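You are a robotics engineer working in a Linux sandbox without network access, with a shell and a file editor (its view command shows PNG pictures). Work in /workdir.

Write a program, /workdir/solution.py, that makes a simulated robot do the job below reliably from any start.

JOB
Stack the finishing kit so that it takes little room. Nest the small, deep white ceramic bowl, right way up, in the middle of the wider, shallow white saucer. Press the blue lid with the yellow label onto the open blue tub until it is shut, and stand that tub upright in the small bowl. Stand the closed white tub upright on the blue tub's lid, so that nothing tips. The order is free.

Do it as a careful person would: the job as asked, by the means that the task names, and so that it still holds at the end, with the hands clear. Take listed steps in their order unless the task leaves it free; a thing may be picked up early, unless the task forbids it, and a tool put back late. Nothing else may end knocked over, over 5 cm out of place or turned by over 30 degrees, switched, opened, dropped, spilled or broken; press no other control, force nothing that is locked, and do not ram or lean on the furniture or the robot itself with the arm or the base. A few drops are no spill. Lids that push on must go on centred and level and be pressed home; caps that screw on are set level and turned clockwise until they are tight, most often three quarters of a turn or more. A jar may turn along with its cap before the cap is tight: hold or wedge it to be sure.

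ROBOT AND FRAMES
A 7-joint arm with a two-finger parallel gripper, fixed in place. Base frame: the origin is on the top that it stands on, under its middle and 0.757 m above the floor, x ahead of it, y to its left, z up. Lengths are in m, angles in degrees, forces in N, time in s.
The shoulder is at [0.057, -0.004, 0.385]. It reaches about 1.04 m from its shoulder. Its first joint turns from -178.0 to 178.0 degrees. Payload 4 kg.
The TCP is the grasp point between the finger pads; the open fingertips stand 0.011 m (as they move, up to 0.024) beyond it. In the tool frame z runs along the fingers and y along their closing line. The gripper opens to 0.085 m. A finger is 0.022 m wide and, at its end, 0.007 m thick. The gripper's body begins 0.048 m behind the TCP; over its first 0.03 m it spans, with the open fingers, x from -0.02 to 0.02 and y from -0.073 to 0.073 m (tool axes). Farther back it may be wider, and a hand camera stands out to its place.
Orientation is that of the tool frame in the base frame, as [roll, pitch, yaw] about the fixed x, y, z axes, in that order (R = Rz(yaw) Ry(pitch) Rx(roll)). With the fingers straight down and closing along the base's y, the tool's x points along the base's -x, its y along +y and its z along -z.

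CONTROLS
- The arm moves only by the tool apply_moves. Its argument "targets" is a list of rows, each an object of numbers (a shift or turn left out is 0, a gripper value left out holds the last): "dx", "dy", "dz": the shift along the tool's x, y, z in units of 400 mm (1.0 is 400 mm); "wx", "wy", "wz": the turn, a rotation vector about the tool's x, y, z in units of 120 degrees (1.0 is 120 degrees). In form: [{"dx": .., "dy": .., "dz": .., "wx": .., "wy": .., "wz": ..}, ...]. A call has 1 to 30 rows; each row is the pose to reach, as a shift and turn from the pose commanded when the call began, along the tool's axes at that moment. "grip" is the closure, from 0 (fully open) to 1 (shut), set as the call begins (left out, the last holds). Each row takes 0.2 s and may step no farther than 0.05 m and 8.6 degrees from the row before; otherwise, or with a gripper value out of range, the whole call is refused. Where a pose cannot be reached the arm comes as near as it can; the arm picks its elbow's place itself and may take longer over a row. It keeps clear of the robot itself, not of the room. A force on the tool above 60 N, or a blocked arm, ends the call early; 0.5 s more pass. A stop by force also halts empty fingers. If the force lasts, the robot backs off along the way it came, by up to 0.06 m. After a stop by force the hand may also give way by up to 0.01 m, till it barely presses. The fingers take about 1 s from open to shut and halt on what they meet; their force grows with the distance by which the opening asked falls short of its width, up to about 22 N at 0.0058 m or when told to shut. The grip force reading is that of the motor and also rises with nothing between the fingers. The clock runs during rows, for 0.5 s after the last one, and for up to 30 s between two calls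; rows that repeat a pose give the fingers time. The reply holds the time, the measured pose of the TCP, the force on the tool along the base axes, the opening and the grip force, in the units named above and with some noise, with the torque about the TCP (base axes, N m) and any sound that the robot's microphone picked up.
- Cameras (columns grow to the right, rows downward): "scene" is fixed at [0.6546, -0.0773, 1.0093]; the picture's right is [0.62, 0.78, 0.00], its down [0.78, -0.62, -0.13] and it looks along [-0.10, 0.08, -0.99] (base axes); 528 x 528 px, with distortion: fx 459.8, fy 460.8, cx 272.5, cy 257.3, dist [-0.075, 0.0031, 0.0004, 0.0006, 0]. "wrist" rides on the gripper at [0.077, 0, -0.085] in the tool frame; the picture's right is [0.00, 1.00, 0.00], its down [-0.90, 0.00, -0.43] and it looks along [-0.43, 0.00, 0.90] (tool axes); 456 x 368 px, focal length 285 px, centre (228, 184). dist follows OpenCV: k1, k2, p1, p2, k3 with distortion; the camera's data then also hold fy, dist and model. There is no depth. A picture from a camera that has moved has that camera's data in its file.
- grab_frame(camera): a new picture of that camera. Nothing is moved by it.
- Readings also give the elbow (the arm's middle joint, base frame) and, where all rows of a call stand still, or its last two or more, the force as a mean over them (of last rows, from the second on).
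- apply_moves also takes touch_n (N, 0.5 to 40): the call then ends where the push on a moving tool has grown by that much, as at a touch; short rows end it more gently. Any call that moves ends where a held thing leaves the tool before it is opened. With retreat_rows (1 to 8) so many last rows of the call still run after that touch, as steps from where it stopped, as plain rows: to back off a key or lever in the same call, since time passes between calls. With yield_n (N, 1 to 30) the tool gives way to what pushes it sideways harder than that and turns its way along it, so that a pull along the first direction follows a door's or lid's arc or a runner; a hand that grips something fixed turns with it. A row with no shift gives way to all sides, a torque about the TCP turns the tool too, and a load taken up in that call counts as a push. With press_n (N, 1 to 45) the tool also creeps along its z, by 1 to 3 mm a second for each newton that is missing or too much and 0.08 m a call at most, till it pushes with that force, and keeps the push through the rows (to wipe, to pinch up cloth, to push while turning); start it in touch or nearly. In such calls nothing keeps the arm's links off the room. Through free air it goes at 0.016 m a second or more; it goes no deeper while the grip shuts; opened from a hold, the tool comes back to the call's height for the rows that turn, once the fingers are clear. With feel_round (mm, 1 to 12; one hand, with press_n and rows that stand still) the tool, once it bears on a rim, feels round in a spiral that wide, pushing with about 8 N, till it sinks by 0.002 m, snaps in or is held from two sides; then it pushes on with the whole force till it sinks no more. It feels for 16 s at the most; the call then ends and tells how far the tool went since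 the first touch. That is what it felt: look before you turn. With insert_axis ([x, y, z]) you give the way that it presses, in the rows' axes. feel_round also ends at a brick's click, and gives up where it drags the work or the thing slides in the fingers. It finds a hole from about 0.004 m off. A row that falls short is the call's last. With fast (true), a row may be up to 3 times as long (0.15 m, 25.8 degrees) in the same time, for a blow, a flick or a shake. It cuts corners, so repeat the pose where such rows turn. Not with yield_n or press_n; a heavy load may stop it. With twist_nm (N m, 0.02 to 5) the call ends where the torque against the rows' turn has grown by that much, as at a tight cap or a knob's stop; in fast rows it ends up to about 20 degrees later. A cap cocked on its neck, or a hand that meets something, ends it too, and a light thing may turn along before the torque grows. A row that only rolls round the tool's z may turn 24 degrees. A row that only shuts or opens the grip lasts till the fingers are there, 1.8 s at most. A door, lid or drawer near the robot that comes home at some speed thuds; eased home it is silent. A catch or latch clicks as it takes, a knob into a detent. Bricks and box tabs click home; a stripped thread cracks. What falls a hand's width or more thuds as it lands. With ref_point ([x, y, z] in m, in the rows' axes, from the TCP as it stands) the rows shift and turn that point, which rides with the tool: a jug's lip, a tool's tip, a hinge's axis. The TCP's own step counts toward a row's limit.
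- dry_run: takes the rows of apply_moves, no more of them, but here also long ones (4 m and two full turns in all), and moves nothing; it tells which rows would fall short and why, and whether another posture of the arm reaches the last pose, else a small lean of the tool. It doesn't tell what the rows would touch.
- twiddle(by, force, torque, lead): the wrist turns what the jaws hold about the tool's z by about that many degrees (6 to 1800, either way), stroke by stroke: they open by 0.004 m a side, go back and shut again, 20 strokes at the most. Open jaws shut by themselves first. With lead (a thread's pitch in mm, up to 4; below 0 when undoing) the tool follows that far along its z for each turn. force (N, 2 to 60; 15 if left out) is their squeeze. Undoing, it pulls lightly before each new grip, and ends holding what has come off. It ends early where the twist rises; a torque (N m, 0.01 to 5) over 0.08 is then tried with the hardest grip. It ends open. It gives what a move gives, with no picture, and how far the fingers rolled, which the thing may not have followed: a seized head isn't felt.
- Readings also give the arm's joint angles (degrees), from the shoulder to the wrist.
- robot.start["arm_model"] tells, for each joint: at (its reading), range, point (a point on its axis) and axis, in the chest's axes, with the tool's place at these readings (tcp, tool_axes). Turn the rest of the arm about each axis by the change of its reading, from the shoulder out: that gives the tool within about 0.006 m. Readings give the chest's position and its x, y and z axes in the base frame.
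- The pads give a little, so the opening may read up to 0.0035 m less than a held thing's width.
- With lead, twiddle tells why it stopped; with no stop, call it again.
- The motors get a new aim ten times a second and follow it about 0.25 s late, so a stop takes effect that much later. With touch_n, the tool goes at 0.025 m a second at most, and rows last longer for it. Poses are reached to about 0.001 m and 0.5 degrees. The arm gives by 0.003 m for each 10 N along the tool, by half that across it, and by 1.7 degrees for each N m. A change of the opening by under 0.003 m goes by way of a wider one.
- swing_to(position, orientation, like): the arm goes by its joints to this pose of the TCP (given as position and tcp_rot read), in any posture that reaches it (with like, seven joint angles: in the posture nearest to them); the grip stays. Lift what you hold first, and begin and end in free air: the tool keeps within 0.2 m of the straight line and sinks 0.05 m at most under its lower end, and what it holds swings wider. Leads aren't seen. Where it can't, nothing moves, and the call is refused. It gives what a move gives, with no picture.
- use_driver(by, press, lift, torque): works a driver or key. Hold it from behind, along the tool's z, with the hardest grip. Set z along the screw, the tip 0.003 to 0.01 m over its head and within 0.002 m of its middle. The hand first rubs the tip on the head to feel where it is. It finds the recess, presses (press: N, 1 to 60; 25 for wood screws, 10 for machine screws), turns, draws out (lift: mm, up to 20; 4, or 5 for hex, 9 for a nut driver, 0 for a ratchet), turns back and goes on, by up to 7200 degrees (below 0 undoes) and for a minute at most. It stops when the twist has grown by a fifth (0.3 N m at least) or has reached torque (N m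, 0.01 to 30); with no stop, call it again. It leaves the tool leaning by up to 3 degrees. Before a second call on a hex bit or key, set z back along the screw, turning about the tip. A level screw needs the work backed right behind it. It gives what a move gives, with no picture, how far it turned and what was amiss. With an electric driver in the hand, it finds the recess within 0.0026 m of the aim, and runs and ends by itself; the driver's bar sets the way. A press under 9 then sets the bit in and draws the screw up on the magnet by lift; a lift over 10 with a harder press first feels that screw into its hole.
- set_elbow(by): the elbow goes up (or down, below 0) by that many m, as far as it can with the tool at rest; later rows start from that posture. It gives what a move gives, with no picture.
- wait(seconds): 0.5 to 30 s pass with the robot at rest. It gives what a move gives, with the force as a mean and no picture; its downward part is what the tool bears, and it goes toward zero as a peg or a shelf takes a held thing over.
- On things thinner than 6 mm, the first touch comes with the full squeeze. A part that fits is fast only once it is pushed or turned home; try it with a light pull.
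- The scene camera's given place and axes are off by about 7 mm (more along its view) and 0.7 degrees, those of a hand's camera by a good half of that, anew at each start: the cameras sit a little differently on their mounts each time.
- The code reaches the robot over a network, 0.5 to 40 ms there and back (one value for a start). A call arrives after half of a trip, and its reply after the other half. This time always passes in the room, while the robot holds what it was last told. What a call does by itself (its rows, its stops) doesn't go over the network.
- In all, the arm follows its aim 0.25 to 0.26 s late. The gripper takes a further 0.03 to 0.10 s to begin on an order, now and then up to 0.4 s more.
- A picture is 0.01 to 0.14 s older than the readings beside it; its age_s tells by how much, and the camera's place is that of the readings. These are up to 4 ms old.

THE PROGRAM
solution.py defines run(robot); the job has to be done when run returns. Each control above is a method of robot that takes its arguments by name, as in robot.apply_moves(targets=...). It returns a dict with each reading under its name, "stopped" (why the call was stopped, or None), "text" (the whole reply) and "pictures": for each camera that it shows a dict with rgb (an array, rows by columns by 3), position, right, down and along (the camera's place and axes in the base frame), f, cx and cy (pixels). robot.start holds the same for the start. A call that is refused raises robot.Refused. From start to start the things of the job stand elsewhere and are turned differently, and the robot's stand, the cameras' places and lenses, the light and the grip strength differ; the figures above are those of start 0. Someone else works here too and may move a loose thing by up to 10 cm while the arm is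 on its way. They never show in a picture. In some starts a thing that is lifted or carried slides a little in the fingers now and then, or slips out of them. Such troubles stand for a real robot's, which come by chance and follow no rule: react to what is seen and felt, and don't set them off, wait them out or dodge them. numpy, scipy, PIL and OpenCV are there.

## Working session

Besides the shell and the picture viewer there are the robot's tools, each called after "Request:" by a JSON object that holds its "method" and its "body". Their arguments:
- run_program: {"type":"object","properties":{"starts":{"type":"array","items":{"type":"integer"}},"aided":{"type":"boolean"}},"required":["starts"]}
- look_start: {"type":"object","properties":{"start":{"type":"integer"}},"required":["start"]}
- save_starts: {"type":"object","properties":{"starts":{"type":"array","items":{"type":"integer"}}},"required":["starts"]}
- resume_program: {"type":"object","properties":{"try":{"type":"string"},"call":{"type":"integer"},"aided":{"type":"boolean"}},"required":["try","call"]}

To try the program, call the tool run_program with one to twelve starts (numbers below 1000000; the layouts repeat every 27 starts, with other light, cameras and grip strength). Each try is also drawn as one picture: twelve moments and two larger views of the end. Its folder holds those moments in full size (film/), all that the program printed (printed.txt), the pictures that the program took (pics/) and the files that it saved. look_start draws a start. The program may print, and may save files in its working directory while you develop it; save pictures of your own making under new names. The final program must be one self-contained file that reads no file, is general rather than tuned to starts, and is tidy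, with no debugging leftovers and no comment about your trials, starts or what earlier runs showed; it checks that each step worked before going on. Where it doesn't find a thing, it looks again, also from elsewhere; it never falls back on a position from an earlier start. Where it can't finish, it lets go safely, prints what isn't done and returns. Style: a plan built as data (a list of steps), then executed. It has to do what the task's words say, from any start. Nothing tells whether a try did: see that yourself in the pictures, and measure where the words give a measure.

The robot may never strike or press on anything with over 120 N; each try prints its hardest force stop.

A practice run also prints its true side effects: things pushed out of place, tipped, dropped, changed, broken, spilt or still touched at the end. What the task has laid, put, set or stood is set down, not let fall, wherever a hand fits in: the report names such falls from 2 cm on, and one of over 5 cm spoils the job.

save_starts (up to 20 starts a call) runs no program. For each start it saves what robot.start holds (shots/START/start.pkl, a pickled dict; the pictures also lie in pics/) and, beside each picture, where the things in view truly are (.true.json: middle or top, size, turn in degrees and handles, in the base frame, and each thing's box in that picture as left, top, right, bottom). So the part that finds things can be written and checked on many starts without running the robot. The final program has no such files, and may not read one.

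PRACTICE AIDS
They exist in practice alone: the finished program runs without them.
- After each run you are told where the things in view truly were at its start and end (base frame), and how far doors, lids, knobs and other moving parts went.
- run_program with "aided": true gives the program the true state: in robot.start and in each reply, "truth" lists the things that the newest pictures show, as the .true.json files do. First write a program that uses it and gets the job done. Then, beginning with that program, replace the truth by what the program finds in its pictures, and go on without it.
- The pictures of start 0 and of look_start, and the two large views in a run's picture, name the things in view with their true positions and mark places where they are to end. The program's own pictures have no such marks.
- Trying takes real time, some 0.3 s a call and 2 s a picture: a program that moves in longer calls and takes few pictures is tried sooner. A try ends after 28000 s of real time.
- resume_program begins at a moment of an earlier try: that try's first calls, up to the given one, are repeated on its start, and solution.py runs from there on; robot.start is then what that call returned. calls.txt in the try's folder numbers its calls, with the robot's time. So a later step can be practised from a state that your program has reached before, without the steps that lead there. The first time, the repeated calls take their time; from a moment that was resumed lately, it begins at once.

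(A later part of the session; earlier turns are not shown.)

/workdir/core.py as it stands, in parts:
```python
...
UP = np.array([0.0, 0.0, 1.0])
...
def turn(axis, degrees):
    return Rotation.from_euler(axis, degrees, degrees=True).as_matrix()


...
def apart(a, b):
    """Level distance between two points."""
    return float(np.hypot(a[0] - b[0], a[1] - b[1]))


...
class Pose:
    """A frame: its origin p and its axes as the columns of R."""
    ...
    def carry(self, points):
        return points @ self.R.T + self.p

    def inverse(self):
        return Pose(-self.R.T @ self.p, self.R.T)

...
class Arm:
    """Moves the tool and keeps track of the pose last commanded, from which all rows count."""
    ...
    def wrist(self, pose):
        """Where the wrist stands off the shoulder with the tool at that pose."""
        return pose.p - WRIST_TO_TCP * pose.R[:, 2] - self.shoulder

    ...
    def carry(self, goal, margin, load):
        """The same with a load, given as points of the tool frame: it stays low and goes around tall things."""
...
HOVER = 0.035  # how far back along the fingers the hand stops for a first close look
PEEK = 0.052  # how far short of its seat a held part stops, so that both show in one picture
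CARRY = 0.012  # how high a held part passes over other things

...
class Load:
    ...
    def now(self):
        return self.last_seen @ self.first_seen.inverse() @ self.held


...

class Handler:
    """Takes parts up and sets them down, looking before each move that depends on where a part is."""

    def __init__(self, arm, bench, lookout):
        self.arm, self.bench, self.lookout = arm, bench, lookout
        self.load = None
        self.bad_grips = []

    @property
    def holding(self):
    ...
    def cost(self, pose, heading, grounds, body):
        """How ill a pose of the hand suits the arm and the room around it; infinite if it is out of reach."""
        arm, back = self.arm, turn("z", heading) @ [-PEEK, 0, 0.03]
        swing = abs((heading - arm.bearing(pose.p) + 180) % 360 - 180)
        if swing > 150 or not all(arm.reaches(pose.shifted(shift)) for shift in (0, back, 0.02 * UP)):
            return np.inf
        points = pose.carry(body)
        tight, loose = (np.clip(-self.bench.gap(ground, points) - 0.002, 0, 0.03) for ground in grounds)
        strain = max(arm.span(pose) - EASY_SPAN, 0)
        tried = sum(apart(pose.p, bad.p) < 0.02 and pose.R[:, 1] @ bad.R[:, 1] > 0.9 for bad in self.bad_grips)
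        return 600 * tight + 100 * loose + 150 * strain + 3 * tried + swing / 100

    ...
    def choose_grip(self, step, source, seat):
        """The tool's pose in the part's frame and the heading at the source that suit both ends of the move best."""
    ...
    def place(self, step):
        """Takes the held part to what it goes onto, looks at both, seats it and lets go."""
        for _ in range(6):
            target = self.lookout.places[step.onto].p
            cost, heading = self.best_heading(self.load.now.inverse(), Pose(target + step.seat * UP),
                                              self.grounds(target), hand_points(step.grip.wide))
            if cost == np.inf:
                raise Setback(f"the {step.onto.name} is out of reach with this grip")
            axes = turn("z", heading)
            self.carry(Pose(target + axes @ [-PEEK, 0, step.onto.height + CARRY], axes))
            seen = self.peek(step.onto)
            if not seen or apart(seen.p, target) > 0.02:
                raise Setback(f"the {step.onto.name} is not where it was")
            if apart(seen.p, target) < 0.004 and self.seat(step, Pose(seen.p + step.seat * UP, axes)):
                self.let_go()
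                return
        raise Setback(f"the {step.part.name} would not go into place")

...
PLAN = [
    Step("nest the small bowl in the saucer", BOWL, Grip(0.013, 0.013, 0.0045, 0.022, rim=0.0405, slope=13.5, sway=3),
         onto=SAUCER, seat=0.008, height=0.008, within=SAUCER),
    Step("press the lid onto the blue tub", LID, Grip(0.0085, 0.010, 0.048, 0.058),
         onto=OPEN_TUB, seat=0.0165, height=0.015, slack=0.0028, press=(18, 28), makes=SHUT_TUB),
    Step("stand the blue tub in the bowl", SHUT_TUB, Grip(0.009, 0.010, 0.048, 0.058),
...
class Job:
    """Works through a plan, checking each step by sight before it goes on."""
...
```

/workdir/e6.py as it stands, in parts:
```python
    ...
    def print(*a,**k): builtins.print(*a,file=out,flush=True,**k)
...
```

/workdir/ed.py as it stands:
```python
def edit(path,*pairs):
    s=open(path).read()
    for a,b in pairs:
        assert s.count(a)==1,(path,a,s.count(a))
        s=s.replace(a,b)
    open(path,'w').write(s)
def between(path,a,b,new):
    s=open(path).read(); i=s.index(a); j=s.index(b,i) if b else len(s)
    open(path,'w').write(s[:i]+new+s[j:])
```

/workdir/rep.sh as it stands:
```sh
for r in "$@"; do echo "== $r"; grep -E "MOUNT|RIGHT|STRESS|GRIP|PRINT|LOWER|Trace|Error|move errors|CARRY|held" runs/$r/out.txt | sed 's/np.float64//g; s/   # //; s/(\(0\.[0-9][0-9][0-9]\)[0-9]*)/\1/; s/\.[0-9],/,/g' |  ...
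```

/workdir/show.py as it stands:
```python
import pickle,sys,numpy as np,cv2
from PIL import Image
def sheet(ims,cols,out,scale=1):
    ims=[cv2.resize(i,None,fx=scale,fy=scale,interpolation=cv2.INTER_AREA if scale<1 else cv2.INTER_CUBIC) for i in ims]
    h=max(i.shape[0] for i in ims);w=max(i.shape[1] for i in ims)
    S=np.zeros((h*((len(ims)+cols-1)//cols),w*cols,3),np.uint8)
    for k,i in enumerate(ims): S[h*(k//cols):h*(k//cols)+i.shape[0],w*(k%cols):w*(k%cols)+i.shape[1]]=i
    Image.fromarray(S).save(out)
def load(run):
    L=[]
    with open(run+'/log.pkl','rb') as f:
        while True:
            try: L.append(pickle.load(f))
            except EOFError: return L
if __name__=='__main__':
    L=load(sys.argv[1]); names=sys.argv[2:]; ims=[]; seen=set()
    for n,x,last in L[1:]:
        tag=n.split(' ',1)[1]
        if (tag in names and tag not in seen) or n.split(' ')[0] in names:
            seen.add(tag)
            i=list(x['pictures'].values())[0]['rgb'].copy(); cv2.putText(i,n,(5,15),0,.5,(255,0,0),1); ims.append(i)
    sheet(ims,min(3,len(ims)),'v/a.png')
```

View /workdir/v/a.png

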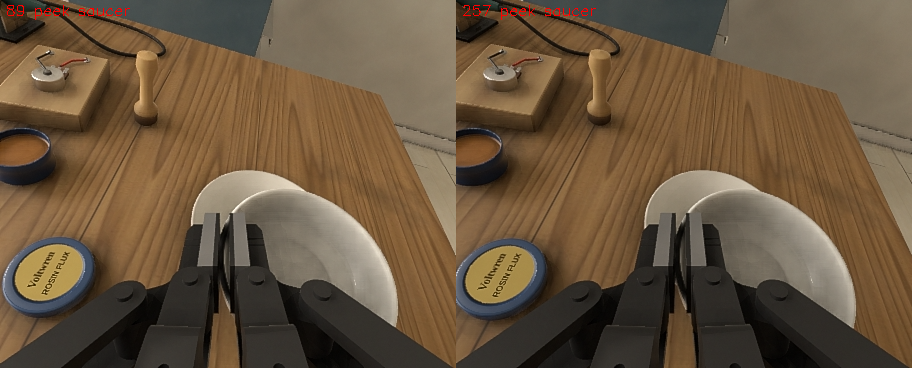

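```bash
cd /workdir && cp core.py core_old.py && python3 - <<'E'
from ed import *
edit('src/d_1_handler.py',
("""PEEK = 0.052  # how far short of its seat a held part stops, so that both show in one picture
""",""),
("""class Handler:
""","""def stop_short(tool, heading):
    \"\"\"The shift back from its seat at which a held part hides little of it; a leaning hand has to stay farther back.\"\"\"
    return turn("z", heading) @ [-0.052 - 0.032 * (1 - tool.R[2, 2] ** 2), 0, 0]


class Handler:
"""),
("""        arm, back = self.arm, turn("z", heading) @ [-PEEK, 0, 0.03]
""","""        arm, back = self.arm, stop_short(pose, heading) + 0.03 * UP
"""),
("""            axes = turn("z", heading)
            self.carry(Pose(target + axes @ [-PEEK, 0, step.onto.height + CARRY], axes))
""","""            axes, back = turn("z", heading), stop_short(self.load.now.inverse(), heading)
            self.carry(Pose(target + back + (step.onto.height + CARRY) * UP, axes))
"""))
E
sh mk.sh; awk 'length>120' core.py; cat > t35.py <<'E'
import pickle,sys,importlib,numpy as np
from multiprocessing import Pool
st=pickle.load(open('shots/0/start.pkl','rb'))
class R: start=st
def row(a):
    mod,k,rb=a; c=importlib.import_module(mod)
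    j=c.Job(R,c.PLAN); o=[]; step=c.PLAN[k]
    for rs in RS:
        try:
            tool,h=j.handler.choose_grip(step,c.Pose(j.arm.shoulder*[1,1,0]+[rb,0,0]),c.Pose(j.arm.shoulder*[1,1,0]+[rs,0,step.seat]))
            o.append('%3.0f'%np.degrees(np.arctan2(tool.R[0,2],np.hypot(*tool.R[1:,2]))))
        except c.Impasse: o.append('  -')
    return f'{mod} {k} {rb:.2f} '+' '.join(o)
RS=(.3,.35,.4,.45,.5,.55,.6,.8,.9,.95)
if __name__=='__main__':
    print(RS)
    with Pool(4) as p:
        for l in p.map(row,[(m,0,rb) for m in ('core_old','core') for rb in (.92,.95,.97,.99,1.0,1.01,1.02)]+[('core',3,rb) for rb in (.25,.3,.35,.4,.8,.9)]): print(l)
E
OMP_NUM_THREADS=1 OPENBLAS_NUM_THREADS=1 python3 t35.py
```

```text
(0.3, 0.35, 0.4, 0.45, 0.5, 0.55, 0.6, 0.8, 0.9, 0.95)
core_old 0 0.92  39  39  39  36  39  39  39  39  39  45
core_old 0 0.95  48  48  48  48  48  48  48  48  48  51
core_old 0 0.97  54  54  54  54  54  54  54  54  54  54
core_old 0 0.99  66  66  66  66  66  66  66  66  66  66
core_old 0 1.00   -   -   -   -   -   -   -   -   -   -
core_old 0 1.01   -   -   -   -   -   -   -   -   -   -
core_old 0 1.02   -   -   -   -   -   -   -   -   -   -
core 0 0.92  39  39  36  33  36  39  39  39  39  45
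core 0 0.95  51  48  48  48  48  48  48  48  48  51
core 0 0.97  54  54  54  54  51  51  54  54  54  54
core 0 0.99  66  66  66  66  66  66  66  66  66  66
core 0 1.00   -   -   -   -   -   -   -   -   -   -
core 0 1.01   -   -   -   -   -   -   -   -   -   -
core 0 1.02   -   -   -   -   -   -   -   -   -   -
core 3 0.25  39  39  39  39  39  39  39  39  39  51
core 3 0.30   0   0   0   0   0   0   0  15  36  51
core 3 0.35   0   0   0   0   0   0   0  15  36  51
core 3 0.40   0   0   0   0   0   0   0  15  36  51
core 3 0.80  15  15  15  15  15  15  15  15  36  51
core 3 0.90  39  36  36  36  36  36  36  36  36  51
```

```bash
cd /workdir && cat > t36.py <<'E'
import pickle,sys,json,glob,numpy as np
import core as c
st=pickle.load(open('shots/0/start.pkl','rb'))
class R: start=st
j=c.Job(R,c.PLAN); step=c.PLAN[0]
for rb in np.arange(.992,1.006,.002):
    try:
        tool,h=j.handler.choose_grip(step,c.Pose(j.arm.shoulder*[1,1,0]+[rb,0,0]),c.Pose(j.arm.shoulder*[1,1,0]+[.7,0,step.seat])); print('%.3f'%rb,np.degrees(np.arctan2(tool.R[0,2],np.hypot(*tool.R[1:,2]))).round(),h)
    except c.Impasse: print('%.3f'%rb,'-')
D={}
for f in glob.glob('shots/*'):
    s=int(f.split('/')[1]); st=pickle.load(open(f+'/start.pkl','rb')); sh=c.Arm(type('R',(),dict(start=st)),None).shoulder
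    for t in json.load(open(f+'/pics/000_scene.true.json'))['things']:
        if t['name']=='dip dish': D.setdefault(s%27,[]).append((round(c.apart(sh,t['centre']),3),round(sh[2],3)))
for k in sorted(D,key=lambda k:-D[k][0][0])[:8]: print(k,D[k])
E
OMP_NUM_THREADS=1 python3 t36.py | sed 's/np.float64//g'
python3 - <<'E'
import re,glob,pickle,numpy as np
# moves by someone else, from the truth kept with the pictures
import sys; sys.path.insert(0,'/workdir')
from show import load
for f in sorted(glob.glob('/workdir/runs/0*/printed.txt')):
    t=open(f).read()
    if 'not where' in t or 'moved' in t: print(f.split('/')[-2],[l[14:50] for l in t.splitlines() if 'not where' in l or 'moved' in l][:2])
E
```

```text
0.992 66.0 10.0
0.994 66.0 10.0
0.996 66.0 10.0
0.998 66.0 10.0
1.000 -
1.002 -
1.004 -
1.006 -
18 [(0.991, (0.385)), (0.99, (0.385)), (0.991, (0.385))]
4 [(0.969, (0.385)), (0.969, (0.385)), (0.969, (0.385)), (0.969, (0.385)), (0.969, (0.385))]
12 [(0.968, (0.385)), (0.968, (0.385)), (0.968, (0.385)), (0.968, (0.385))]
5 [(0.92, (0.385)), (0.92, (0.385)), (0.92, (0.385)), (0.92, (0.385))]
16 [(0.915, (0.385)), (0.915, (0.385)), (0.915, (0.385)), (0.915, (0.385))]
11 [(0.915, (0.385)), (0.915, (0.385)), (0.915, (0.385)), (0.915, (0.385))]
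20 [(0.903, (0.385)), (0.903, (0.385)), (0.903, (0.385))]
23 [(0.898, (0.385)), (0.898, (0.385)), (0.898, (0.385))]
014_start129 ['the small bowl is not where it was.']
015_start128 ['the small bowl is not where it was.']
016_start142 ['the white tub is not where it was.', 'the white tub is not where it was.']
018_start115 ['the small bowl is not where it was.']
018_start142 ['the small bowl is not where it was.', 'the blue lid is not where it was.']
020_start225 ['the small bowl is not where it was.']
024_start71 ['the small bowl is not where it was.']
024_start72 ['the saucer is not where it was.', 'the saucer is not where it was.']
```

```bash
cd /workdir && rm -f core_old.py && cp core.py solution.py && python3 -c "import solution"
```

```text
(no output)
```

Request:
{"method": "run_program", "body": {"starts": [234,247,228,227,231,233,235,237,239,242,221,232]}}

```text
start 234: the program ran to its end; ended at 363 s after 232 calls; force stops 0; side effects: none; picture: runs/025_start234/film.png
truly, at the start (base frame, m): dip dish middle [0.738, 0.722, 0.015], turned 2.0 degrees; trinket dish middle [0.518, 0.58, 0.012], turned -137.0 degrees; flux tub middle [0.401, 0.725, 0.011], turned 10.0 degrees; wax tub middle [0.304, 0.304, 0.014], turned 45.0 degrees; flux tub lid middle [0.389, 0.629, 0.005], turned 45.0 degrees; guitar pick middle [0.271, 0.537, 0.004], turned 85.0 degrees; wax tub lid middle [0.304, 0.304, 0.026], turned 45.0 degrees; tailpiece middle [-0.098, 0.525, 0.076], slid to 0.0 (shut -0.003, open 0.003); guitar strap middle [-0.079, 0.359, 0.009]; guitar jack plug middle [0.057, 0.728, 0.01], turned 45.0 degrees; guitar volume knob middle [-0.136, 0.598, 0.078], turned to 300.0 degrees (shut 0.0, open 300.0); rosewood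 offcut middle [0.297, 0.749, 0.004], turned 41.0 degrees; notched straightedge middle [-0.083, 0.312, 0.004], turned 30.0 degrees; electric guitar middle [-0.36, 0.3, 0.047], turned 40.0 degrees; guitar bass-cut knob middle [-0.138, 0.652, 0.071], turned to 0.0 degrees (shut 0.0, open 300.0)
truly, at the end (base frame, m): dip dish middle [0.519, 0.576, 0.023], turned 1.0 degrees; trinket dish middle [0.518, 0.58, 0.012], turned -137.0 degrees; wax tub lid middle [0.52, 0.577, 0.067], turned 45.0 degrees; brown flux dauber middle [0.509, 0.742, 0.035], turned 45.0 degrees; guitar pick middle [0.271, 0.537, 0.004], turned 85.0 degrees; wiring jig middle [0.453, 0.806, 0.018], turned 53.0 degrees; rosewood offcut middle [0.297, 0.749, 0.004], turned 41.0 degrees
truly, parts that move: tailpiece slides from -3 (shut) to 3 (open) mm: 0 at the start, 0 to 0 on the way, 0 at the end; guitar volume knob turns from 0 (shut) to 300 (open) degrees: 300 at the start, 300 to 300 on the way, 300 at the end; guitar bass-cut knob turns from 0 (shut) to 300 (open) degrees: 0 at the start, 0 to 0 on the way, 0 at the end; amplifier gain knob turns from 0 (shut) to 270 (open) degrees: 135 at the start, 135 to 135 on the way, 135 at the end; amplifier volume knob turns from 0 (shut) to 270 (open) degrees: 135 at the start, 135 to 135 on the way, 135 at the end; soldering heat knob turns from 0 (shut) to 270 (open) degrees: 0 at the start, 0 to 0 on the way, 0 at the end

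start 247: the program ran to its end; ended at 371 s after 232 calls; force stops 0; side effects: none; picture: runs/025_start247/film.png
truly, at the start (base frame, m): dip dish middle [1.029, -0.002, 0.015], turned 118.0 degrees; trinket dish middle [0.687, -0.095, 0.012], turned -13.0 degrees; flux tub middle [0.702, 0.233, 0.011], turned -5.0 degrees; flux tub lid middle [0.77, 0.17, 0.005], turned 0.0 degrees; wax tub lid middle [0.48, 0.0, 0.026], turned 0.0 degrees; guitar pick middle [0.621, 0.188, 0.004], turned 40.0 degrees
truly, at the end (base frame, m): dip dish middle [0.685, -0.098, 0.023], turned 124.0 degrees; trinket dish middle [0.687, -0.097, 0.012], turned -13.0 degrees; flux tub lid middle [0.686, -0.099, 0.036], turned -26.0 degrees; wax tub lid middle [0.686, -0.099, 0.067], turned 11.0 degrees; guitar pick middle [0.621, 0.188, 0.004], turned 40.0 degrees
truly, parts that move: bass tailpiece stud turns from -720 (shut) to 720 (open) degrees: -0 at the start, -0 to -0 on the way, -0 at the end; tailpiece slides from -3 (shut) to 3 (open) mm: 0 at the start, 0 to 0 on the way, 0 at the end; treble tailpiece stud turns from -720 (shut) to 720 (open) degrees: -0 at the start, -0 to -0 on the way, -0 at the end; guitar volume knob turns from 0 (shut) to 300 (open) degrees: 300 at the start, 300 to 300 on the way, 300 at the end

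start 228: the program ran to its end; ended at 362 s after 238 calls; force stops 0; side effects: none; picture: runs/025_start228/film.png
truly, at the start (base frame, m): dip dish middle [1.028, -0.021, 0.015], turned -164.0 degrees; trinket dish middle [0.593, 0.08, 0.012], turned -129.0 degrees; flux tub middle [0.79, 0.181, 0.011], turned -177.0 degrees; wax tub middle [0.43, 0.0, 0.014], turned 0.0 degrees; flux tub lid middle [0.72, 0.17, 0.005], turned 0.0 degrees; wax tub lid middle [0.43, 0.0, 0.026], turned 0.0 degrees
truly, at the end (base frame, m): dip dish middle [0.595, 0.081, 0.023], turned -174.0 degrees; trinket dish middle [0.593, 0.08, 0.012], turned -129.0 degrees; flux tub lid middle [0.596, 0.08, 0.036], turned -4.0 degrees; wax tub lid middle [0.597, 0.08, 0.067], turned 19.0 degrees; guitar pick middle [0.571, 0.188, 0.004], turned 40.0 degrees; brown flux dauber middle [0.885, 0.165, 0.035], turned 0.0 degrees; rosewood offcut middle [0.74, 0.32, 0.004], turned -4.0 degrees
truly, parts that move: bass tailpiece stud turns from -720 (shut) to 720 (open) degrees: -0 at the start, -0 to -0 on the way, -0 at the end; tailpiece slides from -3 (shut) to 3 (open) mm: 0 at the start, 0 to 0 on the way, 0 at the end; treble tailpiece stud turns from -720 (shut) to 720 (open) degrees: -0 at the start, -0 to -0 on the way, -0 at the end; capo lever turns from 0 (shut) to 25 (open) degrees: -0 at the start, -0 to -0 on the way, -0 at the end

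start 227: the program ran to its end; ended at 357 s after 233 calls; force stops 0; side effects: none; picture: runs/025_start227/film.png
truly, at the start (base frame, m): dip dish middle [0.975, 0.016, 0.015], turned 178.0 degrees; trinket dish middle [0.512, -0.029, 0.012], turned 129.0 degrees; flux tub middle [0.618, 0.238, 0.011], turned -84.0 degrees; wax tub middle [0.38, 0.0, 0.014], turned 0.0 degrees; flux tub lid middle [0.67, 0.17, 0.005], turned 0.0 degrees; wax tub lid middle [0.38, 0.0, 0.026], turned 0.0 degrees
truly, at the end (base frame, m): dip dish middle [0.512, -0.034, 0.023], turned -167.0 degrees; trinket dish middle [0.513, -0.032, 0.012], turned 128.0 degrees; flux tub lid middle [0.513, -0.035, 0.036], turned 39.0 degrees; wax tub lid middle [0.514, -0.035, 0.067], turned 65.0 degrees; guitar pick middle [0.521, 0.188, 0.004], turned 40.0 degrees
truly, parts that move: tailpiece slides from -3 (shut) to 3 (open) mm: 0 at the start, 0 to 0 on the way, 0 at the end; amplifier gain knob turns from 0 (shut) to 270 (open) degrees: 135 at the start, 135 to 135 on the way, 135 at the end; guitar volume knob turns from 0 (shut) to 300 (open) degrees: 300 at the start, 300 to 300 on the way, 300 at the end; guitar bass-cut knob turns from 0 (shut) to 300 (open) degrees: 0 at the start, 0 to 0 on the way, 0 at the end

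start 231: the program ran to its end; ended at 369 s after 234 calls; force stops 0; side effects: none; picture: runs/025_start231/film.png
truly, at the start (base frame, m): dip dish middle [0.865, -0.127, 0.012], turned 26.0 degrees; trinket dish middle [0.757, -0.309, 0.009], turned -63.0 degrees; flux tub middle [0.614, -0.009, 0.008], turned 135.0 degrees; flux tub lid middle [0.636, -0.255, 0.002], turned 45.0 degrees; input jack plug middle [0.28, 0.071, 0.196], turned 45.0 degrees; amplifier gain knob middle [0.315, 0.109, 0.196], turned to 135.0 degrees (shut 0.0, open 270.0); amplifier volume knob middle [0.359, 0.153, 0.196], turned to 135.0 degrees (shut 0.0, open 270.0); rosewood offcut middle [0.544, -0.134, 0.001], turned 41.0 degrees; microfibre cloth middle [0.445, -0.011, 0.0]; grey oil dauber middle [0.559, 0.078, 0.032], turned 45.0 degrees; wiring jig middle [0.7, -0.078, 0.015], turned 53.0 degrees; white wax dauber middle [0.513, 0.117, 0.032], turned 45.0 degrees; soldering iron middle [0.649, 0.108, 0.031], turned 45.0 degrees; guitar jack plug middle [0.305, -0.156, 0.007], turned 45.0 degrees; practice amplifier middle [0.325, 0.155, 0.093], turned 45.0 degrees; brown flux dauber middle [0.757, -0.142, 0.032], turned 45.0 degrees
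truly, at the end (base frame, m): dip dish middle [0.757, -0.31, 0.02], turned -50.0 degrees; trinket dish middle [0.757, -0.309, 0.009], turned -63.0 degrees; wax tub lid middle [0.759, -0.309, 0.064], turned 10.0 degrees; brown flux dauber middle [0.757, -0.142, 0.032], turned 45.0 degrees; guitar pick middle [0.518, -0.347, 0.001], turned 85.0 degrees; wiring jig middle [0.7, -0.078, 0.015], turned 53.0 degrees; rosewood offcut middle [0.544, -0.134, 0.001], turned 41.0 degrees
truly, parts that move: amplifier gain knob turns from 0 (shut) to 270 (open) degrees: 135 at the start, 135 to 135 on the way, 135 at the end; amplifier volume knob turns from 0 (shut) to 270 (open) degrees: 135 at the start, 135 to 135 on the way, 135 at the end; bass tailpiece stud turns from -720 (shut) to 720 (open) degrees: -0 at the start, -0 to -0 on the way, -0 at the end; soldering heat knob turns from 0 (shut) to 270 (open) degrees: 0 at the start, 0 to 0 on the way, 0 at the end; soldering power switch turns from -18 (shut) to 18 (open) degrees: -18 at the start, -18 to -18 on the way, -18 at the end; tailpiece slides from -3 (shut) to 3 (open) mm: 0 at the start, 0 to 0 on the way, 0 at the end

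start 233: the program ran to its end; ended at 356 s after 226 calls; force stops 0; side effects: none; picture: runs/025_start233/film.png
truly, at the start (base frame, m): dip dish middle [0.862, -0.036, 0.015], turned 55.0 degrees; trinket dish middle [0.674, -0.018, 0.012], turned -111.0 degrees; flux tub middle [0.837, 0.237, 0.011], turned -33.0 degrees; wax tub middle [0.48, 0.0, 0.014], turned 0.0 degrees; flux tub lid middle [0.77, 0.17, 0.005], turned 0.0 degrees; bass tailpiece stud middle [0.348, 0.398, 0.079], turned to -0.0 degrees (shut -720.0, open 720.0); tailpiece middle [0.352, 0.44, 0.076], slid to 0.0 (shut -0.003, open 0.003); guitar pick middle [0.621, 0.188, 0.004], turned 40.0 degrees; treble tailpiece stud middle [0.355, 0.482, 0.079], turned to -0.0 degrees (shut -720.0, open 720.0); wax tub lid middle [0.48, 0.0, 0.026], turned 0.0 degrees; guitar strap middle [0.248, 0.309, 0.009]; guitar volume knob middle [0.376, 0.52, 0.078], turned to 300.0 degrees (shut 0.0, open 300.0); notched straightedge middle [0.212, 0.279, 0.004], turned -15.0 degrees; electric guitar middle [0.008, 0.467, 0.047], turned -5.0 degrees; guitar jack plug middle [0.605, 0.474, 0.01], turned 0.0 degrees; guitar bass-cut knob middle [0.413, 0.559, 0.071], turned to 0.0 degrees (shut 0.0, open 300.0)
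truly, at the end (base frame, m): dip dish middle [0.675, -0.018, 0.023], turned 36.0 degrees; trinket dish middle [0.674, -0.018, 0.012], turned -111.0 degrees; flux tub lid middle [0.675, -0.017, 0.036], turned -15.0 degrees; wax tub lid middle [0.675, -0.017, 0.067], turned 38.0 degrees; guitar pick middle [0.621, 0.188, 0.004], turned 40.0 degrees; brown flux dauber middle [0.935, 0.165, 0.035], turned 0.0 degrees
truly, parts that move: bass tailpiece stud turns from -720 (shut) to 720 (open) degrees: -0 at the start, -0 to -0 on the way, -0 at the end; tailpiece slides from -3 (shut) to 3 (open) mm: 0 at the start, 0 to 0 on the way, 0 at the end; treble tailpiece stud turns from -720 (shut) to 720 (open) degrees: -0 at the start, -0 to -0 on the way, -0 at the end; guitar volume knob turns from 0 (shut) to 300 (open) degrees: 300 at the start, 300 to 300 on the way, 300 at the end; guitar bass-cut knob turns from 0 (shut) to 300 (open) degrees: 0 at the start, 0 to 0 on the way, 0 at the end

start 235: the program ran to its end; ended at 374 s after 247 calls; force stops 0; side effects: none; picture: runs/025_start235/film.png
truly, at the start (base frame, m): dip dish middle [0.768, -0.083, 0.015], turned 96.0 degrees; trinket dish middle [0.602, -0.016, 0.012], turned 118.0 degrees; flux tub middle [0.804, 0.236, 0.011], turned 14.0 degrees; flux tub lid middle [0.77, 0.17, 0.005], turned 0.0 degrees; wax tub lid middle [0.48, 0.0, 0.026], turned 0.0 degrees; guitar pick middle [0.621, 0.188, 0.004], turned 40.0 degrees; bass tailpiece stud middle [0.348, 0.398, 0.079], turned to -0.0 degrees (shut -720.0, open 720.0)
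truly, at the end (base frame, m): dip dish middle [0.602, -0.015, 0.023], turned 93.0 degrees; trinket dish middle [0.602, -0.016, 0.012], turned 118.0 degrees; flux tub lid middle [0.602, -0.016, 0.036], turned -15.0 degrees; wax tub lid middle [0.603, -0.015, 0.067], turned -1.0 degrees; guitar pick middle [0.621, 0.188, 0.004], turned 40.0 degrees
truly, parts that move: bass tailpiece stud turns from -720 (shut) to 720 (open) degrees: -0 at the start, -0 to -0 on the way, -0 at the end; tailpiece slides from -3 (shut) to 3 (open) mm: 0 at the start, 0 to 0 on the way, 0 at the end; treble tailpiece stud turns from -720 (shut) to 720 (open) degrees: -0 at the start, -0 to -0 on the way, -0 at the end
Trying again: the small bowl is not where it was.

start 237: the program ran to its end; ended at 380 s after 247 calls; force stops 0; side effects: none; picture: runs/025_start237/film.png
truly, at the start (base frame, m): dip dish middle [0.871, -0.109, 0.015], turned -23.0 degrees; trinket dish middle [0.694, -0.008, 0.012], turned -92.0 degrees; flux tub middle [0.838, 0.163, 0.011], turned -107.0 degrees; flux tub lid middle [0.77, 0.17, 0.005], turned 0.0 degrees; bass tailpiece stud middle [0.348, 0.398, 0.079], turned to -0.0 degrees (shut -720.0, open 720.0); tailpiece middle [0.352, 0.44, 0.076], slid to 0.0 (shut -0.003, open 0.003); treble tailpiece stud middle [0.355, 0.482, 0.079], turned to -0.0 degrees (shut -720.0, open 720.0); guitar volume knob middle [0.376, 0.52, 0.078], turned to 300.0 degrees (shut 0.0, open 300.0); electric guitar middle [0.008, 0.467, 0.047], turned -5.0 degrees; guitar tone knob middle [0.353, 0.565, 0.074], turned to 300.0 degrees (shut 0.0, open 300.0); guitar bass-cut knob middle [0.413, 0.559, 0.071], turned to 0.0 degrees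 (shut 0.0, open 300.0); guitar strap middle [0.248, 0.309, 0.009]; notched straightedge middle [0.212, 0.279, 0.004], turned -15.0 degrees; guitar jack plug middle [0.605, 0.474, 0.01], turned 0.0 degrees; capo middle [0.093, 0.277, 0.011], turned -15.0 degrees; capo lever middle [0.092, 0.273, 0.01], turned to -0.0 degrees (shut 0.0, open 25.0)
truly, at the end (base frame, m): dip dish middle [0.697, -0.006, 0.023], turned -29.0 degrees; trinket dish middle [0.694, -0.008, 0.012], turned -92.0 degrees; wax tub lid middle [0.698, -0.007, 0.067], turned 39.0 degrees; guitar pick middle [0.621, 0.188, 0.004], turned 40.0 degrees; brown flux dauber middle [0.935, 0.165, 0.035], turned 0.0 degrees; rosewood offcut middle [0.79, 0.32, 0.004], turned -4.0 degrees
truly, parts that move: bass tailpiece stud turns from -720 (shut) to 720 (open) degrees: -0 at the start, -0 to -0 on the way, -0 at the end; tailpiece slides from -3 (shut) to 3 (open) mm: 0 at the start, 0 to 0 on the way, 0 at the end; treble tailpiece stud turns from -720 (shut) to 720 (open) degrees: -0 at the start, -0 to -0 on the way, -0 at the end; guitar volume knob turns from 0 (shut) to 300 (open) degrees: 300 at the start, 300 to 300 on the way, 300 at the end; guitar tone knob turns from 0 (shut) to 300 (open) degrees: 300 at the start, 300 to 300 on the way, 300 at the end; guitar bass-cut knob turns from 0 (shut) to 300 (open) degrees: 0 at the start, 0 to 0 on the way, 0 at the end; capo lever turns from 0 (shut) to 25 (open) degrees: -0 at the start, -0 to -0 on the way, -0 at the end
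Trying again: the small bowl is not where it was.

start 239: the program ran to its end; ended at 350 s after 222 calls; force stops 0; side effects: none; picture: runs/025_start239/film.png
truly, at the start (base frame, m): dip dish middle [0.764, 0.557, 0.012], turned 148.0 degrees; trinket dish middle [0.852, 0.307, 0.009], turned -102.0 degrees; flux tub middle [0.646, 0.445, 0.008], turned -113.0 degrees; wax tub middle [0.8, 0.08, 0.011], turned 90.0 degrees; flux tub lid middle [0.63, 0.37, 0.002], turned 90.0 degrees; input jack plug middle [0.148, 0.348, 0.196], turned 90.0 degrees; amplifier gain knob middle [0.146, 0.4, 0.196], turned to 135.0 degrees (shut 0.0, open 270.0); amplifier volume knob middle [0.146, 0.462, 0.196], turned to 135.0 degrees (shut 0.0, open 270.0); practice amplifier middle [0.12, 0.44, 0.093], turned 90.0 degrees; guitar lead middle [0.129, 0.201, 0.041]; microfibre cloth middle [0.322, 0.407, 0.0]; white wax dauber middle [0.28, 0.545, 0.032], turned 90.0 degrees; guitar jack plug middle [0.326, 0.205, 0.007], turned 90.0 degrees; grey oil dauber middle [0.34, 0.55, 0.032], turned 90.0 degrees; soldering heat knob middle [0.216, 0.647, 0.08], turned to 0.0 degrees (shut 0.0, open 270.0); rosewood offcut middle [0.48, 0.39, 0.001], turned 86.0 degrees
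truly, at the end (base frame, m): dip dish middle [0.854, 0.306, 0.02], turned 142.0 degrees; trinket dish middle [0.852, 0.307, 0.009], turned -102.0 degrees; flux tub lid middle [0.855, 0.306, 0.033], turned 28.0 degrees; wax tub lid middle [0.855, 0.306, 0.064], turned 155.0 degrees; guitar pick middle [0.612, 0.222, 0.001], turned 130.0 degrees; brown flux dauber middle [0.635, 0.535, 0.032], turned 90.0 degrees; rosewood offcut middle [0.48, 0.39, 0.001], turned 86.0 degrees
truly, parts that move: amplifier gain knob turns from 0 (shut) to 270 (open) degrees: 135 at the start, 135 to 135 on the way, 135 at the end; amplifier volume knob turns from 0 (shut) to 270 (open) degrees: 135 at the start, 135 to 135 on the way, 135 at the end; soldering heat knob turns from 0 (shut) to 270 (open) degrees: 0 at the start, 0 to 0 on the way, 0 at the end; tailpiece slides from -3 (shut) to 3 (open) mm: 0 at the start, 0 to 0 on the way, 0 at the end

start 242: the program ran to its end; ended at 441 s after 269 calls; force stops 0; side effects: none; picture: runs/025_start242/film.png
truly, at the start (base frame, m): dip dish middle [0.78, 0.531, 0.012], turned 76.0 degrees; trinket dish middle [0.851, 0.276, 0.009], turned 141.0 degrees; flux tub middle [0.429, 0.538, 0.008], turned -56.0 degrees; wax tub middle [0.8, 0.08, 0.011], turned 90.0 degrees; flux tub lid middle [0.63, 0.37, 0.002], turned 90.0 degrees; bass tailpiece stud middle [0.402, -0.052, 0.076], turned to -0.0 degrees (shut -720.0, open 720.0); tailpiece middle [0.36, -0.048, 0.073], slid to 0.0 (shut -0.003, open 0.003); treble tailpiece stud middle [0.318, -0.045, 0.076], turned to -0.0 degrees (shut -720.0, open 720.0); guitar strap middle [0.491, -0.152, 0.006]; notched straightedge middle [0.521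, -0.188, 0.001], turned 75.0 degrees; electric guitar middle [0.333, -0.392, 0.044], turned 85.0 degrees; guitar volume knob middle [0.28, -0.023, 0.075], turned to 300.0 degrees (shut 0.0, open 300.0); guitar pick middle [0.612, 0.222, 0.001], turned 130.0 degrees; guitar bass-cut knob middle [0.241, 0.013, 0.068], turned to 0.0 degrees (shut 0.0, open 300.0); wax tub lid middle [0.8, 0.08, 0.023], turned 90.0 degrees; guitar tone knob middle [0.235, -0.047, 0.071], turned to 300.0 degrees (shut 0.0, open 300.0)
truly, at the end (base frame, m): dip dish middle [0.851, 0.276, 0.02], turned 73.0 degrees; trinket dish middle [0.851, 0.276, 0.009], turned 141.0 degrees; wax tub middle [0.849, 0.276, 0.052], turned 173.0 degrees; flux tub lid middle [0.85, 0.276, 0.033], turned 125.0 degrees; wax tub lid middle [0.849, 0.276, 0.064], turned 173.0 degrees; guitar pick middle [0.612, 0.222, 0.001], turned 130.0 degrees; brown flux dauber middle [0.635, 0.535, 0.032], turned 90.0 degrees
truly, parts that move: bass tailpiece stud turns from -720 (shut) to 720 (open) degrees: -0 at the start, -0 to -0 on the way, -0 at the end; tailpiece slides from -3 (shut) to 3 (open) mm: 0 at the start, 0 to 0 on the way, 0 at the end; treble tailpiece stud turns from -720 (shut) to 720 (open) degrees: -0 at the start, -0 to -0 on the way, -0 at the end; guitar volume knob turns from 0 (shut) to 300 (open) degrees: 300 at the start, 300 to 300 on the way, 300 at the end; guitar bass-cut knob turns from 0 (shut) to 300 (open) degrees: 0 at the start, 0 to 0 on the way, 0 at the end; guitar tone knob turns from 0 (shut) to 300 (open) degrees: 300 at the start, 300 to 300 on the way, 300 at the end; amplifier gain knob turns from 0 (shut) to 270 (open) degrees: 135 at the start, 135 to 135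 on the way, 135 at the end; amplifier volume knob turns from 0 (shut) to 270 (open) degrees: 135 at the start, 135 to 135 on the way, 135 at the end
Trying again: a move ended early (stopped in row 8: the arm was blocked (forearm on something outside); the commanded pose is now the measured one).

start 221: the program ran to its end; ended at 373 s after 248 calls; force stops 0; side effects: none; picture: runs/025_start221/film.png
truly, at the start (base frame, m): dip dish middle [0.977, -0.071, 0.015], turned -93.0 degrees; trinket dish middle [0.598, -0.011, 0.012], turned 71.0 degrees; flux tub middle [0.736, 0.166, 0.011], turned 93.0 degrees; flux tub lid middle [0.67, 0.17, 0.005], turned 0.0 degrees; wax tub lid middle [0.38, 0.0, 0.026], turned 0.0 degrees
truly, at the end (base frame, m): dip dish middle [0.597, -0.014, 0.023], turned -78.0 degrees; trinket dish middle [0.598, -0.011, 0.012], turned 71.0 degrees; flux tub lid middle [0.598, -0.014, 0.036], turned -12.0 degrees; wax tub lid middle [0.599, -0.014, 0.067], turned 18.0 degrees; guitar pick middle [0.521, 0.188, 0.004], turned 40.0 degrees; brown flux dauber middle [0.835, 0.165, 0.035], turned 0.0 degrees
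truly, parts that move: bass tailpiece stud turns from -720 (shut) to 720 (open) degrees: -0 at the start, -0 to -0 on the way, -0 at the end; tailpiece slides from -3 (shut) to 3 (open) mm: 0 at the start, 0 to 0 on the way, 0 at the end; treble tailpiece stud turns from -720 (shut) to 720 (open) degrees: -0 at the start, -0 to -0 on the way, -0 at the end

start 232: the program ran to its end; ended at 399 s after 251 calls; force stops 0; side effects: none; picture: runs/025_start232/film.png
truly, at the start (base frame, m): dip dish middle [0.971, -0.089, 0.015], turned 67.0 degrees; trinket dish middle [0.625, -0.068, 0.012], turned 176.0 degrees; flux tub middle [0.658, 0.238, 0.011], turned 37.0 degrees; wax tub middle [0.43, 0.0, 0.014], turned 0.0 degrees; flux tub lid middle [0.72, 0.17, 0.005], turned 0.0 degrees; wax tub lid middle [0.43, 0.0, 0.026], turned 0.0 degrees; guitar pick middle [0.571, 0.188, 0.004], turned 40.0 degrees
truly, at the end (base frame, m): dip dish middle [0.624, -0.067, 0.023], turned 52.0 degrees; trinket dish middle [0.625, -0.068, 0.012], turned 176.0 degrees; wax tub middle [0.624, -0.068, 0.055], turned 33.0 degrees; flux tub lid middle [0.623, -0.067, 0.036], turned 0.0 degrees; wax tub lid middle [0.624, -0.068, 0.067], turned 33.0 degrees; guitar pick middle [0.571, 0.188, 0.004], turned 40.0 degrees
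truly, parts that move: bass tailpiece stud turns from -720 (shut) to 720 (open) degrees: -0 at the start, -0 to -0 on the way, -0 at the end; tailpiece slides from -3 (shut) to 3 (open) mm: 0 at the start, 0 to 0 on the way, 0 at the end
Trying again: the small bowl is not where it was.
```

View /workdir/runs/025_start242/film.png

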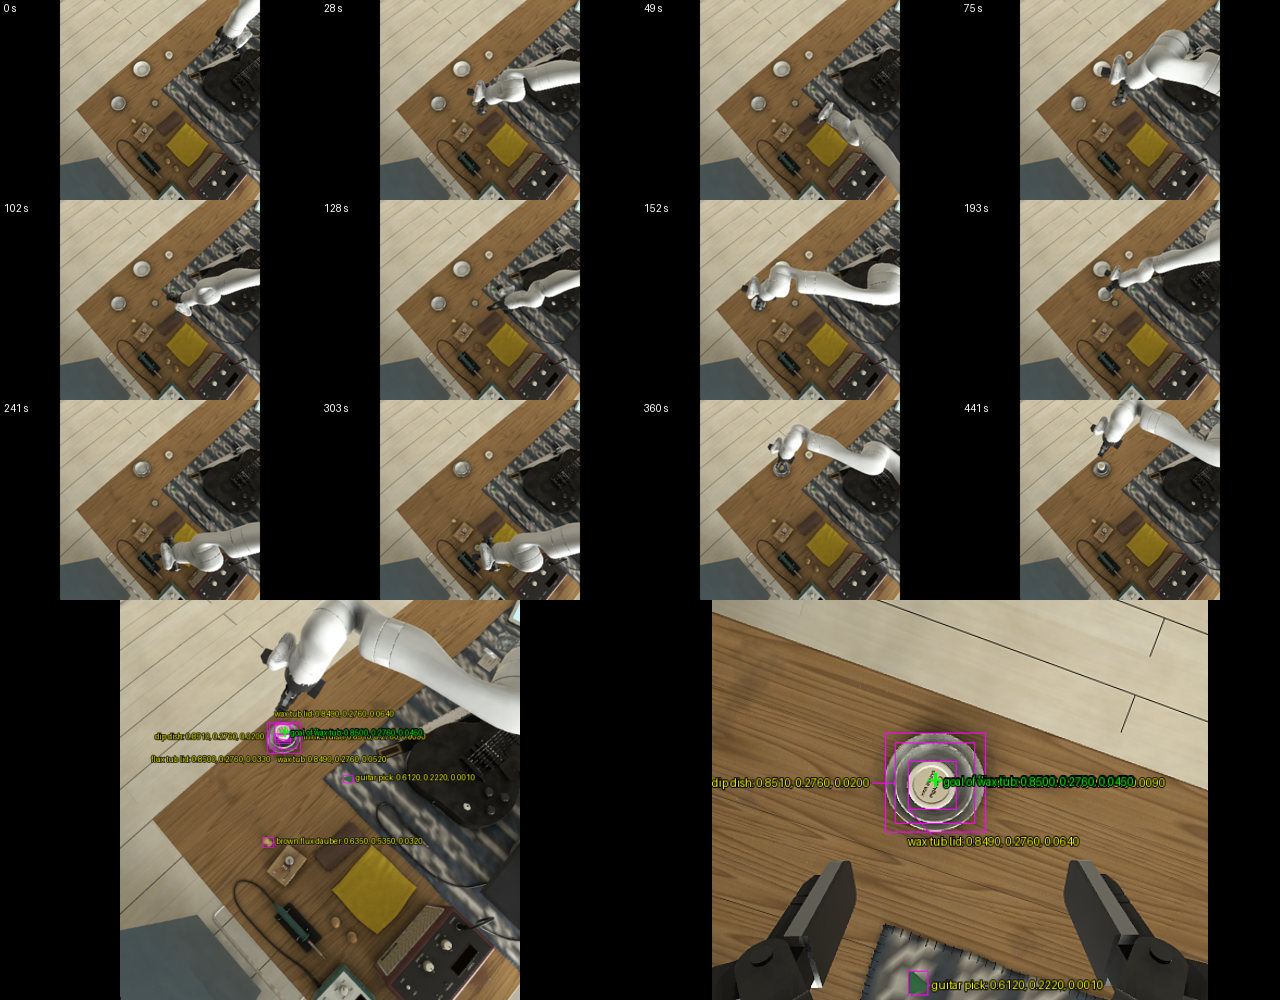

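```bash
cd /workdir && cat runs/025_start242/printed.txt; awk '{printf "%s:%s%s  ", $1, $2, substr($4,1,3)} NR%16==0{print ""}' runs/025_start242/calls.txt; echo; python3 - <<'E'
import json,glob,numpy as np
for f in sorted(glob.glob('runs/025_start242/pics/*wrist.json')):
    j=json.load(open(f)); print(f[-14:-11],np.round(j['position'],2).tolist(),end=' | ')
E
```

```text
Trying again: a move ended early (stopped in row 8: the arm was blocked (forearm on something outside); the commanded pose is now the measured one).
1:6.1app  2:15.2swi  3:17.7app  4:19.0app  5:19.1gra  6:21.4app  7:21.4gra  8:23.2app  9:23.2gra  10:27.6app  11:27.7gra  12:29.2app  13:29.2gra  14:31.0app  15:31.1gra  16:35.4app  
17:36.4app  18:36.4gra  19:38.7app  20:40.4app  21:42.2app  22:42.9app  23:42.9gra  24:45.1app  25:46.8app  26:48.6app  27:50.3app  28:51.1set  29:52.3app  30:57.3set  31:57.3gra  32:59.9app  
33:63.0app  34:65.5app  35:68.9set  36:71.0app  37:72.8app  38:74.5app  39:83.6swi  40:86.8app  41:86.8gra  42:88.4app  43:88.4gra  44:90.2app  45:90.2gra  46:94.7app  47:95.6app  48:95.7gra  
49:98.1app  50:99.8app  51:101.6app  52:102.3app  53:102.3gra  54:104.5app  55:106.3app  56:108.3app  57:110.0app  58:113.6set  59:114.7app  60:114.7gra  61:118.0app  62:118.1gra  63:121.6app  64:121.6gra  
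65:123.8app  66:125.7app  67:128.2app  68:129.9app  69:131.0app  70:131.1gra  71:133.9app  72:135.7app  73:137.4app  74:137.4gra  75:140.2app  76:141.9app  77:142.6app  78:142.7gra  79:144.2app  80:144.2gra  
81:146.0app  82:146.0gra  83:150.4app  84:150.4gra  85:152.0app  86:152.0gra  87:153.8app  88:153.8gra  89:158.2app  90:158.2gra  91:159.8app  92:159.8gra  93:161.6app  94:161.6gra  95:165.1app  96:165.1gra  
97:166.7app  98:166.7gra  99:168.4app  100:168.5gra  101:172.3app  102:174.2app  103:176.1app  104:177.1app  105:177.1gra  106:179.5app  107:179.5gra  108:182.7app  109:182.8gra  110:185.0app  111:185.0gra  112:187.1app  
113:189.0app  114:190.9app  115:192.6app  116:194.4app  117:196.1app  118:196.8app  119:196.9gra  120:199.7app  121:203.9app  122:205.6app  123:208.8app  124:211.2app  125:213.7app  126:213.7gra  127:215.3app  128:215.3gra  
129:217.1app  130:217.1gra  131:220.8app  132:222.5app  133:223.4app  134:223.4gra  135:225.0app  136:225.0gra  137:226.8app  138:226.8gra  139:232.5app  140:232.5gra  141:234.1app  142:234.1gra  143:235.9app  144:235.9gra  
145:240.9app  146:241.0gra  147:242.5app  148:242.6gra  149:244.3app  150:244.3gra  151:248.8app  152:250.6app  153:252.3app  154:253.3app  155:253.3gra  156:255.8app  157:255.8gra  158:258.6app  159:258.7gra  160:260.7app  
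161:260.8gra  162:263.0app  163:268.0app  164:268.0gra  165:270.6app  166:272.8app  167:274.7app  168:276.8app  169:276.8gra  170:279.4app  171:282.1app  172:285.9app  173:287.6app  174:290.8app  175:292.7app  176:293.6app  
177:295.5app  178:295.6gra  179:297.1app  180:297.1gra  181:298.9app  182:298.9gra  183:303.0app  184:303.0gra  185:304.6app  186:304.6gra  187:306.4app  188:306.4gra  189:309.8app  190:311.5app  191:313.3app  192:314.2app  
193:314.2gra  194:315.8app  195:315.8gra  196:317.6app  197:317.6gra  198:321.9app  199:327.3app  200:327.3gra  201:329.8app  202:329.8gra  203:332.7app  204:332.7gra  205:334.9app  206:334.9gra  207:337.0app  208:339.0app  
209:345.5app  210:346.9app  211:346.9gra  212:350.2app  213:354.7app  214:356.5app  215:359.6app  216:361.8app  217:363.7app  218:363.7gra  219:365.3app  220:365.3gra  221:367.1app  222:367.1gra  223:371.9app  224:371.9gra  
225:373.4app  226:373.5gra  227:375.2app  228:375.2gra  229:379.2app  230:379.2gra  231:380.8app  232:380.8gra  233:382.6app  234:382.6gra  235:387.2app  236:387.3gra  237:388.8app  238:388.9gra  239:390.6app  240:390.6gra  
241:395.2app  242:399.8app  243:399.8gra  244:402.0app  245:402.0gra  246:405.6app  247:405.7gra  248:407.7app  249:407.7gra  250:409.9app  251:412.1app  252:413.8app  253:415.6app  254:419.5set  255:421.4app  256:422.3app  
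257:422.3gra  258:425.3app  259:428.1app  260:429.8app  261:433.0app  262:434.9app  263:435.8app  264:437.7app  265:437.8gra  266:439.3app  267:439.4gra  268:441.1app  269:441.1gra  
000 [0.47, -0.01, 0.35] | 007 [0.61, 0.4, 0.43] | 010 [0.63, 0.39, 0.43] | 012 [0.64, 0.36, 0.43] | 015 [0.61, 0.39, 0.3] | 017 [0.62, 0.38, 0.3] | 019 [0.64, 0.35, 0.3] | 023 [0.65, 0.38, 0.19] | 029 [0.48, 0.36, 0.16] | 039 [0.5, 0.31, 0.18] | 053 [0.61, 0.39, 0.3] | 055 [0.62, 0.38, 0.3] | 058 [0.64, 0.35, 0.3] | 062 [0.65, 0.39, 0.19] | 068 [0.48, 0.36, 0.16] | 077 [0.5, 0.31, 0.18] | 079 [0.55, 0.32, 0.2] | 082 [0.52, 0.28, 0.18] | 089 [0.55, 0.24, 0.16] | 094 [0.63, 0.37, 0.3] | 098 [0.71, 0.53, 0.45] | 101 [0.72, 0.51, 0.44] | 103 [0.74, 0.49, 0.44] | 105 [0.74, 0.54, 0.32] | 108 [0.75, 0.52, 0.32] | 110 [0.77, 0.5, 0.32] | 112 [0.82, 0.31, 0.44] | 114 [0.83, 0.29, 0.44] | 117 [0.84, 0.26, 0.44] | 119 [0.85, 0.3, 0.31] | 121 [0.85, 0.28, 0.31] | 123 [0.86, 0.25, 0.31] | 129 [0.8, 0.46, 0.21] | 131 [0.82, 0.47, 0.18] | 134 [0.82, 0.47, 0.15] | 136 [0.82, 0.47, 0.15] | 145 [0.82, 0.19, 0.2] | 153 [0.84, 0.3, 0.33] | 156 [0.85, 0.28, 0.33] | 158 [0.86, 0.25, 0.32] | 162 [0.62, 0.39, 0.3] | 164 [0.63, 0.38, 0.3] | 167 [0.65, 0.35, 0.3] | 169 [0.4, 0.56, 0.44] | 171 [0.42, 0.56, 0.44] | 173 [0.44, 0.54, 0.44] | 176 [0.41, 0.56, 0.31] | 178 [0.42, 0.55, 0.31] | 180 [0.45, 0.53, 0.31] | 185 [0.69, 0.41, 0.17] | 188 [0.69, 0.41, 0.12] | 190 [0.69, 0.41, 0.1] | 192 [0.69, 0.41, 0.1] | 195 [0.44, 0.56, 0.14] | 201 [0.44, 0.56, 0.14] | 211 [0.41, 0.56, 0.31] | 213 [0.43, 0.55, 0.31] | 215 [0.45, 0.53, 0.31] | 218 [0.41, 0.56, 0.31] | 220 [0.42, 0.55, 0.31] | 222 [0.45, 0.53, 0.31] | 227 [0.84, 0.3, 0.33] | 229 [0.85, 0.28, 0.32] | 231 [0.86, 0.25, 0.32] | 235 [0.45, 0.54, 0.21] | 237 [0.46, 0.54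, 0.16] | 239 [0.46, 0.54, 0.14] | 241 [0.46, 0.54, 0.14] | 247 [0.83, 0.27, 0.2] | 255 [0.85, 0.3, 0.33] | 257 [0.85, 0.28, 0.33] | 259 [0.86, 0.25, 0.33] | 261 [0.8, 0.12, 0.45] | 263 [0.8, 0.1, 0.45] | 265 [0.8, 0.07, 0.45] | 268 [0.8, 0.11, 0.32] | 270 [0.8, 0.09, 0.32] | 272 [0.81, 0.06, 0.32] | 274 [0.84, 0.3, 0.33] | 276 [0.85, 0.28, 0.33] | 278 [0.86, 0.25, 0.33] | 282 [0.78, 0.11, 0.2] | 284 [0.79, 0.09, 0.18] | 286 [0.79, 0.09, 0.15] | 288 [0.79, 0.09, 0.15] | 297 [0.77, 0.25, 0.21] | 305 [0.84, 0.3, 0.36] | 307 [0.85, 0.28, 0.36] | 309 [0.86, 0.25, 0.36] | 
```

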